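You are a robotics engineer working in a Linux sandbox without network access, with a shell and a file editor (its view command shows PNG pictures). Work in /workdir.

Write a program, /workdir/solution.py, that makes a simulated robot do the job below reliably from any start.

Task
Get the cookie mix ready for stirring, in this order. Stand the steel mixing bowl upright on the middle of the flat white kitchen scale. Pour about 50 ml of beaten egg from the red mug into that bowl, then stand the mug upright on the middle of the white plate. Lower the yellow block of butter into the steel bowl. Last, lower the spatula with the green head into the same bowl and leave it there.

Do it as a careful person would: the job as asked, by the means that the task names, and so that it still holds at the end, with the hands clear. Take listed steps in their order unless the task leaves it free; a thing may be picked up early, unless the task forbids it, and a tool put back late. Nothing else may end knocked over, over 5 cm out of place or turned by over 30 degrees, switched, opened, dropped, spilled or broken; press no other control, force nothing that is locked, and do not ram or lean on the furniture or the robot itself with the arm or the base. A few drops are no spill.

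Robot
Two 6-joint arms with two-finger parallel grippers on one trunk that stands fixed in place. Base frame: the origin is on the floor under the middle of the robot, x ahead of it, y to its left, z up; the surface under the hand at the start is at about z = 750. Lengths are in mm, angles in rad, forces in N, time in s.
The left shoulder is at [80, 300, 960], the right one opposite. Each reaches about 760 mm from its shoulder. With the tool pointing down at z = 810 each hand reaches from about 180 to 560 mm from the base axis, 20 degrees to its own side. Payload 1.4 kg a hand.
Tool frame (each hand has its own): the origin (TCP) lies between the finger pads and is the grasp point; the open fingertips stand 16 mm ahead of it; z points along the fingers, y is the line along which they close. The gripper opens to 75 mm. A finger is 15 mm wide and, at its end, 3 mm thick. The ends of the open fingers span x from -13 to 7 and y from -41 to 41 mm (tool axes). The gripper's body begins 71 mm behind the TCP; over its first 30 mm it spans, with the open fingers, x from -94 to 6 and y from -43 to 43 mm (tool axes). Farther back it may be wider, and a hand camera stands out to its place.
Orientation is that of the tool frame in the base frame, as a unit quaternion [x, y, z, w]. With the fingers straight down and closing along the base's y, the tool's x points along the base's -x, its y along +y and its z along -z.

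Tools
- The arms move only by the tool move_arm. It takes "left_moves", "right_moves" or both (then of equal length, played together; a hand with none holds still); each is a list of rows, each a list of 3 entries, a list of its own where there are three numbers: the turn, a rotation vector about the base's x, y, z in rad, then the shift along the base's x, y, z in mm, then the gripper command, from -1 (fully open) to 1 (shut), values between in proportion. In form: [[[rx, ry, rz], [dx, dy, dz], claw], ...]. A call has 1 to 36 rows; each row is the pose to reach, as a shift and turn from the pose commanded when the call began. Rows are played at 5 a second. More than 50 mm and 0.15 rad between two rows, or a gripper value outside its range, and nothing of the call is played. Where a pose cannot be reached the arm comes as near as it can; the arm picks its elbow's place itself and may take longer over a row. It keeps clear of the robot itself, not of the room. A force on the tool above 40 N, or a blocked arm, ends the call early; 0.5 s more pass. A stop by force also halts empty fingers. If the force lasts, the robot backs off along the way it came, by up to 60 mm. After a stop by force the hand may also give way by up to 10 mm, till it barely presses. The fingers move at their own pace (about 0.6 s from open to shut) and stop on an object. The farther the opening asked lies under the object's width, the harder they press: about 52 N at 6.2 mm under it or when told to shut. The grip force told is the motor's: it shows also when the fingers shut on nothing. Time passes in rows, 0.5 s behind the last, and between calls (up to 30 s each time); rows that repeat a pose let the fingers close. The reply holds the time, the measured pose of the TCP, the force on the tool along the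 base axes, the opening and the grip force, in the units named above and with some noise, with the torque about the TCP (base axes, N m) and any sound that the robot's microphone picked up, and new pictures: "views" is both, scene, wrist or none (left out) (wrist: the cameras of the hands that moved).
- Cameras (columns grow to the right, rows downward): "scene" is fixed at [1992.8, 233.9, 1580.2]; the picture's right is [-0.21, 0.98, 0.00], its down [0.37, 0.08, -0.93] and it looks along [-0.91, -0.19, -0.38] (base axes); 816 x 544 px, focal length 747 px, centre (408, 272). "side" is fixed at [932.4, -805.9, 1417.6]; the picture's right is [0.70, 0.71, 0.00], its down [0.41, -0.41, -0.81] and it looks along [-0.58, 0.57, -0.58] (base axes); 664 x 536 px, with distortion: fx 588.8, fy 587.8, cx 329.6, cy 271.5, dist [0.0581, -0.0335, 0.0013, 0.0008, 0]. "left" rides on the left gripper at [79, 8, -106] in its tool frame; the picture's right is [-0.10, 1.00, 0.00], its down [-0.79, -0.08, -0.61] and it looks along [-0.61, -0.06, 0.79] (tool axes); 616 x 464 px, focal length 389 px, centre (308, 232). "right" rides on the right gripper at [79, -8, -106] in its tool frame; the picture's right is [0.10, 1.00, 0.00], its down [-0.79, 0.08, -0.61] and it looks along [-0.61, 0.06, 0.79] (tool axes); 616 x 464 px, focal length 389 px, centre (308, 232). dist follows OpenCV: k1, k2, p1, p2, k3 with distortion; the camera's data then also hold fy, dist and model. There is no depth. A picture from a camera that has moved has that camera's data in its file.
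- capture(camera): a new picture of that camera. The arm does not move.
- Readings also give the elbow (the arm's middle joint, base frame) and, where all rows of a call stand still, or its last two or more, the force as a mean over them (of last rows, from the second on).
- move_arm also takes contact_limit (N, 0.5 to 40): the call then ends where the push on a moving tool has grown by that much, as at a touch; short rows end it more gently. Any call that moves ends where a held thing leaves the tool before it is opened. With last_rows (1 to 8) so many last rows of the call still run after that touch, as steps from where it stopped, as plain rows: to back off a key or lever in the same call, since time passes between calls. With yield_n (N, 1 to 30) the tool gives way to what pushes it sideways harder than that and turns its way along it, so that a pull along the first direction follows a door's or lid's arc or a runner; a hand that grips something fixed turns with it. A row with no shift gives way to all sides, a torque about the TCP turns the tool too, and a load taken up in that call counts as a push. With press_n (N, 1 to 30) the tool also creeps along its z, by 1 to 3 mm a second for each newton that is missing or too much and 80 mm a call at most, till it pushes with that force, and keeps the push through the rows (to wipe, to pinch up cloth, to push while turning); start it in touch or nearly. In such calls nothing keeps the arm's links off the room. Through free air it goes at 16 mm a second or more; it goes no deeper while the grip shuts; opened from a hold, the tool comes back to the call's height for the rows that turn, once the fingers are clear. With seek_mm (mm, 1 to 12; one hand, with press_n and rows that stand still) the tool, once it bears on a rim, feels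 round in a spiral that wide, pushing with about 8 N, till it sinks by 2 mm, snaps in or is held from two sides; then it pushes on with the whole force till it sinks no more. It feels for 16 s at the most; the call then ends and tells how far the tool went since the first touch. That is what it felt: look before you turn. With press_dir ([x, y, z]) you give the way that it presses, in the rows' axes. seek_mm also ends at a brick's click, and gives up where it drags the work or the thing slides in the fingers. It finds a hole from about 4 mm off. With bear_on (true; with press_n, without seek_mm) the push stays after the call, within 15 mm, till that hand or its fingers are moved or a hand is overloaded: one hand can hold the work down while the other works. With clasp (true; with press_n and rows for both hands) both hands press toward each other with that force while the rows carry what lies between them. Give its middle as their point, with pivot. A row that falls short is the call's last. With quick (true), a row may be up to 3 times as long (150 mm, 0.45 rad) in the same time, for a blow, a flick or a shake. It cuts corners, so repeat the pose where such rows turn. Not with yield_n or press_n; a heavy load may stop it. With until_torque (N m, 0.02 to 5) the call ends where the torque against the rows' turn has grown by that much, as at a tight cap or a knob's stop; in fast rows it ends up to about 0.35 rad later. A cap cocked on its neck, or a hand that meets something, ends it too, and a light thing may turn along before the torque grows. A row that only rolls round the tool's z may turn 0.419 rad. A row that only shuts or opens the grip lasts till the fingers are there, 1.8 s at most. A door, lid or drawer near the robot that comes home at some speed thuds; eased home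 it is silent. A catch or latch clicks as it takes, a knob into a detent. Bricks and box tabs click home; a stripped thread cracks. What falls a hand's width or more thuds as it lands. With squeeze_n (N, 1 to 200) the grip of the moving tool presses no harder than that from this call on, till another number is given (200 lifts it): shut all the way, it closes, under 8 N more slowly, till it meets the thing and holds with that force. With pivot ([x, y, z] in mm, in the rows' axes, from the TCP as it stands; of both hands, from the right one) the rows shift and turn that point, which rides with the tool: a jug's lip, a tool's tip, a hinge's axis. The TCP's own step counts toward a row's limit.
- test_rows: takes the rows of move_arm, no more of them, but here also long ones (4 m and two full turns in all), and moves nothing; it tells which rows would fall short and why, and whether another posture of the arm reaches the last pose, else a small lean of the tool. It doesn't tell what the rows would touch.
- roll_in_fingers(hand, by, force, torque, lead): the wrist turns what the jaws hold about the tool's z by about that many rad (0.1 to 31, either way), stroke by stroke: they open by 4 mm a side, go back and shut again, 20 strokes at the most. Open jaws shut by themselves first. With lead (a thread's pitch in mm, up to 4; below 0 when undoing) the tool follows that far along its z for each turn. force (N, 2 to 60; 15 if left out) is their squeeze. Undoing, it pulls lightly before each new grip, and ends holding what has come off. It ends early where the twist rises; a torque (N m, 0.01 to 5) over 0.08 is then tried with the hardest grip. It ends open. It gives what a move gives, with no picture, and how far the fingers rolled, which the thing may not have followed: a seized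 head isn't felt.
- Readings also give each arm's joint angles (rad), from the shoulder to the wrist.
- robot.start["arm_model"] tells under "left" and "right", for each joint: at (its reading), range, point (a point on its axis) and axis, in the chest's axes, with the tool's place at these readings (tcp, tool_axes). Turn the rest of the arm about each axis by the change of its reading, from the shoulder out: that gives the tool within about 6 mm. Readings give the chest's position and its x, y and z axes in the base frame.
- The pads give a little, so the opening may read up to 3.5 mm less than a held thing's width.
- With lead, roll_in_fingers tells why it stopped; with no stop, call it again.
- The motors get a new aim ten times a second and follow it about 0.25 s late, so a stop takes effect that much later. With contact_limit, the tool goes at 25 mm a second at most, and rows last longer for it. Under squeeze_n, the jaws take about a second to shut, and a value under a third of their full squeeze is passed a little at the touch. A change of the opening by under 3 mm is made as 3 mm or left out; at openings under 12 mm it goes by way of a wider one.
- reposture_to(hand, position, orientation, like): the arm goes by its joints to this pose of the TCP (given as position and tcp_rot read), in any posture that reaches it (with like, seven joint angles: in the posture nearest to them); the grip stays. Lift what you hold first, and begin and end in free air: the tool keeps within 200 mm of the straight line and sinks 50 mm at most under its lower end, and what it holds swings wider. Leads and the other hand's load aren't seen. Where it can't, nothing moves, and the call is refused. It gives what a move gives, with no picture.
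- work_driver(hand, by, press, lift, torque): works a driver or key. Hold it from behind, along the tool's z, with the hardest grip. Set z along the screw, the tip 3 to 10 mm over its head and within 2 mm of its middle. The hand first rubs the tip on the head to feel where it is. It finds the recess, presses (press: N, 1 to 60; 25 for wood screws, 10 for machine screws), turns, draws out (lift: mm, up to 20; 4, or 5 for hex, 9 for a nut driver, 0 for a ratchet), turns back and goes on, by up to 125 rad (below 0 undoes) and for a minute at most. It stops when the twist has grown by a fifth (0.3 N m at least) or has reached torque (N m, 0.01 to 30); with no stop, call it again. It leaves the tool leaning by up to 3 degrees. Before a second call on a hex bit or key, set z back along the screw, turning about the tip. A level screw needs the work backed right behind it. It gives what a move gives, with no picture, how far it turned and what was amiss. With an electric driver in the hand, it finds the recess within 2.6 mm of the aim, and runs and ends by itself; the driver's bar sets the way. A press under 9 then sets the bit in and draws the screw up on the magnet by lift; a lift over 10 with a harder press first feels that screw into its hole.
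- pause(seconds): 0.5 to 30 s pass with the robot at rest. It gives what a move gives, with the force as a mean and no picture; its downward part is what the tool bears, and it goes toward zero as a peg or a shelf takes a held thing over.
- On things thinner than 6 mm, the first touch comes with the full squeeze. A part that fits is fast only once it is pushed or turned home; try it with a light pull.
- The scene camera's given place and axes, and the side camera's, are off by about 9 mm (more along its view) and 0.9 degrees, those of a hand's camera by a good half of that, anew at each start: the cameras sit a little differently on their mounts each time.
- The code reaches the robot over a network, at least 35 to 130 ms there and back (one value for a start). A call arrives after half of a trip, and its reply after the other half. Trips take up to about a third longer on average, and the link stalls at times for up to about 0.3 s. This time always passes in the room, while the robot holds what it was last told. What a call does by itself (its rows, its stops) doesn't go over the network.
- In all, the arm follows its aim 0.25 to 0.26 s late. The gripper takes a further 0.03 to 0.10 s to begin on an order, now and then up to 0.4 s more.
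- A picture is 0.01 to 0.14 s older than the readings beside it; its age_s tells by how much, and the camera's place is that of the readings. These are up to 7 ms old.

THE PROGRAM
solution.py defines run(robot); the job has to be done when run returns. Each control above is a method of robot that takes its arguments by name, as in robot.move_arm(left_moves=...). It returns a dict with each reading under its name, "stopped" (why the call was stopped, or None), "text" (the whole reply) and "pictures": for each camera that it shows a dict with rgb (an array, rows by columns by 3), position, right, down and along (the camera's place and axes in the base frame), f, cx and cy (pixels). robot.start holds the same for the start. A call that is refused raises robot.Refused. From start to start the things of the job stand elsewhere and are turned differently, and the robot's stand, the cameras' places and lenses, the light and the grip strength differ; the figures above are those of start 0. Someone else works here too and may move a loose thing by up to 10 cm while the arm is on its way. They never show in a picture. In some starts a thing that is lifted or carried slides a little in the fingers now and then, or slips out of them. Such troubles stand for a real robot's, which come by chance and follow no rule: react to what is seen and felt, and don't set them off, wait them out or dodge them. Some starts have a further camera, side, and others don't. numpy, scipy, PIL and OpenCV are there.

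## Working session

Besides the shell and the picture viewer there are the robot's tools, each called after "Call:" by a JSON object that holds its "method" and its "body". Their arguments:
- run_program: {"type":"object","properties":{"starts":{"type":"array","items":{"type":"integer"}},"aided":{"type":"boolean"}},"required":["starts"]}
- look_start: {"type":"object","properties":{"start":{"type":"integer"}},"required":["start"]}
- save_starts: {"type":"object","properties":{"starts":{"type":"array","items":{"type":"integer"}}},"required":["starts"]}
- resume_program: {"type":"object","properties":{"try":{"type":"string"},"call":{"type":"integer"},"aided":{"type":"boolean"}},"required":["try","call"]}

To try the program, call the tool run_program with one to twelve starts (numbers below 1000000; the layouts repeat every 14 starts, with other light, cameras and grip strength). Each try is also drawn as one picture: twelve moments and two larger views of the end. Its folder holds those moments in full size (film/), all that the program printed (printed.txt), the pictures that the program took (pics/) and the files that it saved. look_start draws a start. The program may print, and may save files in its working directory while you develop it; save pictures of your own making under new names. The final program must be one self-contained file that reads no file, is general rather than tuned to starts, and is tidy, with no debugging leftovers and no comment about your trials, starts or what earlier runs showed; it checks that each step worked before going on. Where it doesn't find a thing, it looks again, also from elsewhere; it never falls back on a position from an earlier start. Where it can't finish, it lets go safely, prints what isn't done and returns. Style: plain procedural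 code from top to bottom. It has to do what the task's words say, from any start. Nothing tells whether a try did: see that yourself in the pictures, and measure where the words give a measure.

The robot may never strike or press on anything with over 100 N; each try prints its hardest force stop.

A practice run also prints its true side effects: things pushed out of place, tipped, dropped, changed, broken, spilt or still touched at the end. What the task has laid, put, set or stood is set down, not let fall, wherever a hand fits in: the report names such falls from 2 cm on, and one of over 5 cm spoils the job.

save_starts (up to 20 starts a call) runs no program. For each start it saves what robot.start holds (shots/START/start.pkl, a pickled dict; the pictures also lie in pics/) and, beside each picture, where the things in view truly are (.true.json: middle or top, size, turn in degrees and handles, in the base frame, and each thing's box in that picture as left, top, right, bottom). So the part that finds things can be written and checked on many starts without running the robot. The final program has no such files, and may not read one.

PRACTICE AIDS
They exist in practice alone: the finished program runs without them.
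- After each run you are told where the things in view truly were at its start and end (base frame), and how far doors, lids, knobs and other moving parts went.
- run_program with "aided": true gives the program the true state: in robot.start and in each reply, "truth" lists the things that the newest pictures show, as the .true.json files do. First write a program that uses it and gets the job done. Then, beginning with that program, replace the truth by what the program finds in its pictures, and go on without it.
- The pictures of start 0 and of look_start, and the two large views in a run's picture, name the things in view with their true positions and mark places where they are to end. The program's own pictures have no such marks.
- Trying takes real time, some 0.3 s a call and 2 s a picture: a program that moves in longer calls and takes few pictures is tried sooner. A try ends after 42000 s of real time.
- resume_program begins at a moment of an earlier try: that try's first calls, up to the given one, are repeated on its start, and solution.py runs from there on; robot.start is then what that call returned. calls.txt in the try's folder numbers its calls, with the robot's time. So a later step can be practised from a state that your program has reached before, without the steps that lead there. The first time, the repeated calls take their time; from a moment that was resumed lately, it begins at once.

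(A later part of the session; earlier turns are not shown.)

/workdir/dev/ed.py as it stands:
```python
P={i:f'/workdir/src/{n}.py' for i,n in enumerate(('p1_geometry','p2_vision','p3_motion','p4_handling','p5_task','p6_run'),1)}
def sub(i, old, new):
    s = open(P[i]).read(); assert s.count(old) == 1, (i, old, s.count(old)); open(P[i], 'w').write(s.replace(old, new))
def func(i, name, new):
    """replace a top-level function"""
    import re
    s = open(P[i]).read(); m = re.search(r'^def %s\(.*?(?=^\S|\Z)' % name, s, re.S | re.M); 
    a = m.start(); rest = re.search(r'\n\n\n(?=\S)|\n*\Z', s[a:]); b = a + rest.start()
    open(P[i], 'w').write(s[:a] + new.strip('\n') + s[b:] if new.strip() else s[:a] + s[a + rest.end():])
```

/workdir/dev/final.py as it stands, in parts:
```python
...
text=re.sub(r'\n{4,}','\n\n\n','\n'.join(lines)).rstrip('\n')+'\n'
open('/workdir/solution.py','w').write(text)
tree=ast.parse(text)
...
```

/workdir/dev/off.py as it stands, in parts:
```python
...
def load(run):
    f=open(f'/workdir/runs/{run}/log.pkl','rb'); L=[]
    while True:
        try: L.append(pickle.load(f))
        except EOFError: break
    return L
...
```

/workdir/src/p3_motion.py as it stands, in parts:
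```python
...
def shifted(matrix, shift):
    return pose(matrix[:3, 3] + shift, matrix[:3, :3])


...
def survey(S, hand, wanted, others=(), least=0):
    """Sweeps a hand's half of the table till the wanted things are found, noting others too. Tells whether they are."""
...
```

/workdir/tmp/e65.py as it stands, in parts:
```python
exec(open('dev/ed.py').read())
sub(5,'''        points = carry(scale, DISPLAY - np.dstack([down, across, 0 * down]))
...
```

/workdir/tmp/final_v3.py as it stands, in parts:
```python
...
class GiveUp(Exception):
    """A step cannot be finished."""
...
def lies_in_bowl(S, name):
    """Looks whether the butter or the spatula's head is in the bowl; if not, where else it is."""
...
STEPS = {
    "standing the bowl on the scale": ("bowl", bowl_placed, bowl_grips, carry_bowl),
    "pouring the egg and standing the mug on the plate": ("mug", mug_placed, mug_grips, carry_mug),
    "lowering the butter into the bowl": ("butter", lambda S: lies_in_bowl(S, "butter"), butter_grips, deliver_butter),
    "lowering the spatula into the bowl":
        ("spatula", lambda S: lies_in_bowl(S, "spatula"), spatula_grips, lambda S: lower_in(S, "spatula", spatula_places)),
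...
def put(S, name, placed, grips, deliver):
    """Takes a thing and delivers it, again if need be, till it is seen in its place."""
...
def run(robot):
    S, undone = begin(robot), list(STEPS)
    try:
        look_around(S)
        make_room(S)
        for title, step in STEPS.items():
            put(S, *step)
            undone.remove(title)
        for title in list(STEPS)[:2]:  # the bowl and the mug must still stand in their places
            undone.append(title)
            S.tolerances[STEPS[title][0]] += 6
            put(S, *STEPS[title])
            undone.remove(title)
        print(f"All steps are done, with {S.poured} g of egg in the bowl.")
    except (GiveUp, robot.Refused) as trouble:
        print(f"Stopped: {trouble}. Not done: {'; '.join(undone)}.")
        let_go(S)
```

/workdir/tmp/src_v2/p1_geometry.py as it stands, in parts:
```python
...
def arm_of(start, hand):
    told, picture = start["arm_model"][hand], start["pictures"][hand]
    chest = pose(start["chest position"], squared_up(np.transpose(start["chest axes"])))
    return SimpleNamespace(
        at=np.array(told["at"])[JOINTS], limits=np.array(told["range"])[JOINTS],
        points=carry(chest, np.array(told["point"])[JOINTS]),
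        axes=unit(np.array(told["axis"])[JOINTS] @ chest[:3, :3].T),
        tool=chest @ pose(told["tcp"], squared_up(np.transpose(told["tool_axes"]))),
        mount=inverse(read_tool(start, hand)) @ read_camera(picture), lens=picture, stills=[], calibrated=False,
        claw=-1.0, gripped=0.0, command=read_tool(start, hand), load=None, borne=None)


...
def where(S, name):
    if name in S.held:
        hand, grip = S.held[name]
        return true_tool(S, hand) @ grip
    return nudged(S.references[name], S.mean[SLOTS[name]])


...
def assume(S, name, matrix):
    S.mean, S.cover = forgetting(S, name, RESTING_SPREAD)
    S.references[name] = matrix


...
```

```bash
cd /workdir && cat > solution.py <<'EOF'
import numpy as np
from scipy.spatial.transform import Rotation as R
def run(robot):
    def things(tag, r):
        print(tag, r['time_s'], [(t['name'][:6], t['centre'], t['yaw'], t['tilt'], t['foot_top_z']) for t in r.get('truth') or [] if t['name'] in ('butter', 'silicone spatula')])
    print(robot.start['left_position'], robot.start['left_tcp_rot'])
    things('start', robot.capture(camera='left'))
    for k in range(4):
        robot.pause(seconds=0.6)
        things('still', robot.capture(camera='left'))
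EOF
```

```text
(no output)
```

Call:
{"method": "resume_program", "body": {"try": "060_start31018", "call": 225, "aided": true}}

```text
start 31018: the program crashed; ended at 306 s after 1 calls; force stops 0; side effects: bowl scraper is still touched; picture: runs/063_start31018/film.png
truly, at the start (base frame, mm): steel mixing bowl middle [570.0, 200.0, 801.0], turned -90.0 degrees; kitchen scale pan top [398.0, 50.0, 768.0], turned -90.0 degrees; mug middle [355.0, -148.0, 797.0], turned 147.0 degrees; side plate middle [349.0, -408.0, 761.0], turned -158.0 degrees; butter middle [260.0, 254.0, 768.0], turned 22.0 degrees; silicone spatula middle [405.0, 423.0, 756.0], turned -91.0 degrees; lid middle [570.0, 420.0, 853.0], turned -80.0 degrees; choc spread jar middle [570.0, 420.0, 805.0], turned -80.0 degrees; kitchen scale middle [380.0, 50.0, 759.0], turned -90.0 degrees; kitchen scale tare button middle [294.0, -5.0, 769.0], slid to -0.0 (shut 0.0, open 2.0); checked tea towel middle [679.0, -157.0, 752.0], its own corners [[620.0, -345.0, 751.0], [619.0, -344.0, 753.0], [874.0, -185.0, 753.0], [875.0, -186.0, 751.0]], 51% lying open; wooden spoon middle [680.0, -425.0, 758.0], turned 2.0 degrees; teaspoon middle [350.0, 700.0, 757.0], turned -90.0 degrees; salt drum lid middle [814.0, 305.0, 928.0], turned -65.0 degrees; salt drum middle [814.0, 305.0, 840.0], turned -65.0 degrees
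truly, at the end (base frame, mm): steel mixing bowl middle [396.0, 46.0, 819.0], turned -110.0 degrees; kitchen scale pan top [398.0, 50.0, 768.0], turned -90.0 degrees; mug middle [338.0, -400.0, 802.0], turned 150.0 degrees; side plate middle [349.0, -408.0, 761.0], turned -158.0 degrees; butter middle [373.0, 19.0, 820.0], turned -39.0 degrees; silicone spatula middle [471.0, 27.0, 929.0], turned 131.0 degrees; kitchen scale middle [380.0, 50.0, 759.0], turned -90.0 degrees; kitchen scale tare button middle [294.0, -5.0, 769.0], slid to -0.0 (shut 0.0, open 2.0); checked tea towel middle [679.0, -157.0, 752.0], its own corners [[620.0, -345.0, 751.0], [619.0, -344.0, 753.0], [874.0, -185.0, 753.0], [875.0, -186.0, 751.0]], 51% lying open; lid middle [570.0, 420.0, 853.0], turned -80.0 degrees; choc spread jar middle [570.0, 420.0, 805.0], turned -80.0 degrees; salt drum lid middle [814.0, 305.0, 928.0], turned -65.0 degrees
truly, parts that move: kitchen scale tare button slides from 0 (shut) to 2 (open) mm: -0 at the start, -0 to -0 on the way, -0 at the end
[468.8, 33.5, 938.9] [0.411, 0.905, -0.038, 0.103]
Traceback (most recent call last):
  File "solution.py", line 7, in run
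    things('start', robot.capture(camera='left'))
    ~~~~~~^^^^^^^^^^^^^^^^^^^^^^^^^^^^^^^^^^^^^^^
  File "solution.py", line 5, in things
    print(tag, r['time_s'], [(t['name'][:6], t['centre'], t['yaw'], t['tilt'], t['foot_top_z']) for t in r.get('truth') or [] if t['name'] in ('butter', 'silicone spatula')])
               ~^^^^^^^^^^
KeyError: 'time_s'
```

```bash
cd /workdir && cat > solution.py <<'EOF'
import numpy as np
from scipy.spatial.transform import Rotation as R
def run(robot):
    def things(tag, m):
        r = robot.capture(camera='left')
        print(tag, m['time_s'], m['left_position'], m['left_contact_force'], [(t['centre'], t['yaw'], t['tilt'], t['foot_top_z'][0]) for t in r.get('truth') or [] if t['name'] in ('butter', 'silicone spatula')])
    things('start', robot.start)
    for k in range(3):
        things('still', robot.pause(seconds=1.0))
    axis = np.array([np.cos(np.radians(221)), np.sin(np.radians(221)), 0])
    for k in range(8):
        things('down', robot.move_arm(left_moves=[[(axis*np.radians(24/8)).tolist(),[-1,-0.7,-7.5],1.0]]*2))
EOF
```

```text
(no output)
```

Call:
{"method": "resume_program", "body": {"try": "060_start31018", "call": 225, "aided": true}}

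```text
start 31018: the program ran to its end; ended at 319 s after 23 calls; force stops 0; side effects: bowl scraper is still touched; picture: runs/064_start31018/film.png
truly, at the start (base frame, mm): steel mixing bowl middle [570.0, 200.0, 801.0], turned -90.0 degrees; kitchen scale pan top [398.0, 50.0, 768.0], turned -90.0 degrees; mug middle [355.0, -148.0, 797.0], turned 147.0 degrees; side plate middle [349.0, -408.0, 761.0], turned -158.0 degrees; butter middle [260.0, 254.0, 768.0], turned 22.0 degrees; silicone spatula middle [405.0, 423.0, 756.0], turned -91.0 degrees; lid middle [570.0, 420.0, 853.0], turned -80.0 degrees; choc spread jar middle [570.0, 420.0, 805.0], turned -80.0 degrees; kitchen scale middle [380.0, 50.0, 759.0], turned -90.0 degrees; kitchen scale tare button middle [294.0, -5.0, 769.0], slid to -0.0 (shut 0.0, open 2.0); checked tea towel middle [679.0, -157.0, 752.0], its own corners [[620.0, -345.0, 751.0], [619.0, -344.0, 753.0], [874.0, -185.0, 753.0], [875.0, -186.0, 751.0]], 51% lying open; wooden spoon middle [680.0, -425.0, 758.0], turned 2.0 degrees; teaspoon middle [350.0, 700.0, 757.0], turned -90.0 degrees; salt drum lid middle [814.0, 305.0, 928.0], turned -65.0 degrees; salt drum middle [814.0, 305.0, 840.0], turned -65.0 degrees
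truly, at the end (base frame, mm): steel mixing bowl middle [396.0, 46.0, 819.0], turned -110.0 degrees; mug middle [338.0, -400.0, 802.0], turned 150.0 degrees; side plate middle [349.0, -408.0, 761.0], turned -158.0 degrees; butter middle [372.0, 18.0, 820.0], turned -39.0 degrees; silicone spatula middle [461.0, 18.0, 877.0], turned 129.0 degrees; kitchen scale middle [380.0, 50.0, 759.0], turned -90.0 degrees; kitchen scale tare button middle [294.0, -5.0, 769.0], slid to -0.0 (shut 0.0, open 2.0); checked tea towel middle [679.0, -157.0, 752.0], its own corners [[620.0, -345.0, 751.0], [619.0, -344.0, 753.0], [874.0, -185.0, 753.0], [875.0, -186.0, 751.0]], 51% lying open; lid middle [570.0, 420.0, 853.0], turned -80.0 degrees; choc spread jar middle [570.0, 420.0, 805.0], turned -80.0 degrees
truly, parts that move: kitchen scale tare button slides from 0 (shut) to 2 (open) mm: -0 at the start, -0 to -0 on the way, -0 at the end
start 305.6 [468.8, 33.3, 938.9] [4.4, -2.0, 0.4] [([373.0, 19.0, 820.0], -39.0, 17, 789.0), ([471.0, 27.0, 929.0], 131.0, 13, 893.0)]
still 307.3 [468.7, 33.3, 938.9] [3.8, -2.1, 0.6] [([373.0, 19.0, 820.0], -39.0, 17, 789.0), ([470.0, 27.0, 929.0], 131.0, 13, 893.0)]
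still 308.9 [468.7, 33.2, 938.9] [4.6, -2.6, 0.4] [([373.0, 19.0, 820.0], -39.0, 17, 789.0), ([470.0, 27.0, 929.0], 131.0, 13, 893.0)]
still 310.5 [468.6, 33.2, 939.0] [4.1, -3.0, 0.6] [([373.0, 19.0, 820.0], -39.0, 17, 789.0), ([470.0, 27.0, 929.0], 131.0, 13, 893.0)]
down 311.6 [465.5, 34.2, 925.8] [2.3, -1.2, -1.8] [([372.0, 18.0, 820.0], -39.0, 17, 788.0), ([467.0, 27.0, 916.0], 130.0, 15, 876.0)]
down 312.6 [466.4, 31.6, 923.4] [5.1, -4.9, 1.1] [([372.0, 18.0, 820.0], -39.0, 17, 788.0), ([468.0, 23.0, 915.0], 130.0, 18, 866.0)]
down 313.7 [463.5, 31.4, 915.7] [6.9, -4.3, 0.7] [([372.0, 18.0, 820.0], -39.0, 17, 788.0), ([465.0, 22.0, 908.0], 130.0, 21, 853.0)]
down 314.7 [462.3, 29.6, 907.9] [4.8, -3.6, -0.1] [([372.0, 18.0, 820.0], -39.0, 17, 788.0), ([464.0, 20.0, 901.0], 129.0, 24, 840.0)]
down 315.8 [462.0, 28.5, 899.8] [4.8, -3.6, -0.2] [([372.0, 18.0, 820.0], -39.0, 17, 788.0), ([464.0, 19.0, 894.0], 129.0, 27, 827.0)]
down 316.8 [460.7, 28.6, 893.0] [5.4, -2.8, 0.1] [([372.0, 18.0, 820.0], -39.0, 17, 788.0), ([463.0, 18.0, 887.0], 129.0, 30, 814.0)]
down 317.8 [458.8, 28.4, 886.4] [6.2, -4.2, -0.1] [([372.0, 18.0, 820.0], -39.0, 17, 788.0), ([461.0, 18.0, 882.0], 129.0, 33, 803.0)]
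down 318.9 [458.2, 28.7, 880.9] [2.2, -2.6, 0.4] [([372.0, 18.0, 820.0], -39.0, 17, 788.0), ([461.0, 18.0, 877.0], 129.0, 36, 793.0)]
```

```bash
cd /workdir && cat > solution.py <<'EOF'
import numpy as np
def run(robot):
    def things(tag, m):
        r = robot.capture(camera='left')
        T = {t['name']: t for t in r.get('truth') or []}
        b, s = T.get('butter'), T['silicone spatula']
        print(tag, m['time_s'], b and (b['centre'], b['yaw'], b['tilt']), s['centre'], s['tilt'], s['foot_top_z'][0])
        return b
    axis = np.array([np.cos(np.radians(221)), np.sin(np.radians(221)), 0])
    pace = np.minimum(np.minimum(np.arange(8) + 1, 8 - np.arange(8)) / 3, 1); part = np.cumsum(pace) / pace.sum()
    def go(sign):
        rows = [[(sign*p*axis*np.radians(11.5)).tolist(), (sign*p*np.array([-7.7,-5.4,-60.3])).tolist(), 1.0] for p in part]
        return robot.move_arm(left_moves=rows+rows[-1:])
    for k in range(8):
        b = things('down', go(1))
        if not b or b['centre'][2] < 800: break
        go(-1); robot.pause(seconds=4)
EOF
```

```text
(no output)
```

Call:
{"method": "resume_program", "body": {"try": "060_start31018", "call": 225, "aided": true}}

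```text
start 31018: the program ran to its end; ended at 381 s after 32 calls; force stops 0; side effects: bowl scraper is still touched; picture: runs/065_start31018/film.png
truly, at the start (base frame, mm): steel mixing bowl middle [570.0, 200.0, 801.0], turned -90.0 degrees; kitchen scale pan top [398.0, 50.0, 768.0], turned -90.0 degrees; mug middle [355.0, -148.0, 797.0], turned 147.0 degrees; side plate middle [349.0, -408.0, 761.0], turned -158.0 degrees; butter middle [260.0, 254.0, 768.0], turned 22.0 degrees; silicone spatula middle [405.0, 423.0, 756.0], turned -91.0 degrees; lid middle [570.0, 420.0, 853.0], turned -80.0 degrees; choc spread jar middle [570.0, 420.0, 805.0], turned -80.0 degrees; kitchen scale middle [380.0, 50.0, 759.0], turned -90.0 degrees; kitchen scale tare button middle [294.0, -5.0, 769.0], slid to -0.0 (shut 0.0, open 2.0); checked tea towel middle [679.0, -157.0, 752.0], its own corners [[620.0, -345.0, 751.0], [619.0, -344.0, 753.0], [874.0, -185.0, 753.0], [875.0, -186.0, 751.0]], 51% lying open; wooden spoon middle [680.0, -425.0, 758.0], turned 2.0 degrees; teaspoon middle [350.0, 700.0, 757.0], turned -90.0 degrees; salt drum lid middle [814.0, 305.0, 928.0], turned -65.0 degrees; salt drum middle [814.0, 305.0, 840.0], turned -65.0 degrees
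truly, at the end (base frame, mm): steel mixing bowl middle [396.0, 46.0, 819.0], turned -110.0 degrees; mug middle [338.0, -400.0, 802.0], turned 150.0 degrees; side plate middle [349.0, -408.0, 761.0], turned -158.0 degrees; butter middle [369.0, 18.0, 817.0], turned -40.0 degrees; silicone spatula middle [468.0, 24.0, 939.0], turned 131.0 degrees; kitchen scale middle [380.0, 50.0, 759.0], turned -90.0 degrees; kitchen scale tare button middle [294.0, -5.0, 769.0], slid to -0.0 (shut 0.0, open 2.0); checked tea towel middle [679.0, -157.0, 752.0], its own corners [[620.0, -345.0, 751.0], [619.0, -344.0, 753.0], [874.0, -185.0, 753.0], [875.0, -186.0, 751.0]], 51% lying open; lid middle [570.0, 420.0, 853.0], turned -80.0 degrees; choc spread jar middle [570.0, 420.0, 805.0], turned -80.0 degrees; salt drum lid middle [814.0, 305.0, 928.0], turned -65.0 degrees
truly, parts that move: kitchen scale tare button slides from 0 (shut) to 2 (open) mm: -0 at the start, -0 to -0 on the way, -0 at the end
down 308.0 ([373.0, 18.0, 820.0], -39.0, 17) [463.0, 22.0, 871.0] 23 812.0
down 317.4 ([372.0, 18.0, 820.0], -39.0, 17) [462.0, 21.0, 871.0] 24 812.0
down 326.8 ([371.0, 18.0, 819.0], -40.0, 17) [462.0, 20.0, 872.0] 24 812.0
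down 336.1 ([370.0, 18.0, 818.0], -40.0, 17) [462.0, 21.0, 870.0] 24 810.0
down 345.5 ([370.0, 18.0, 818.0], -40.0, 17) [462.0, 21.0, 871.0] 24 811.0
down 354.9 ([370.0, 18.0, 818.0], -40.0, 17) [462.0, 20.0, 871.0] 24 811.0
down 364.3 ([369.0, 18.0, 817.0], -40.0, 17) [462.0, 21.0, 872.0] 24 812.0
down 373.9 ([369.0, 18.0, 817.0], -40.0, 17) [462.0, 20.0, 872.0] 24 812.0
```

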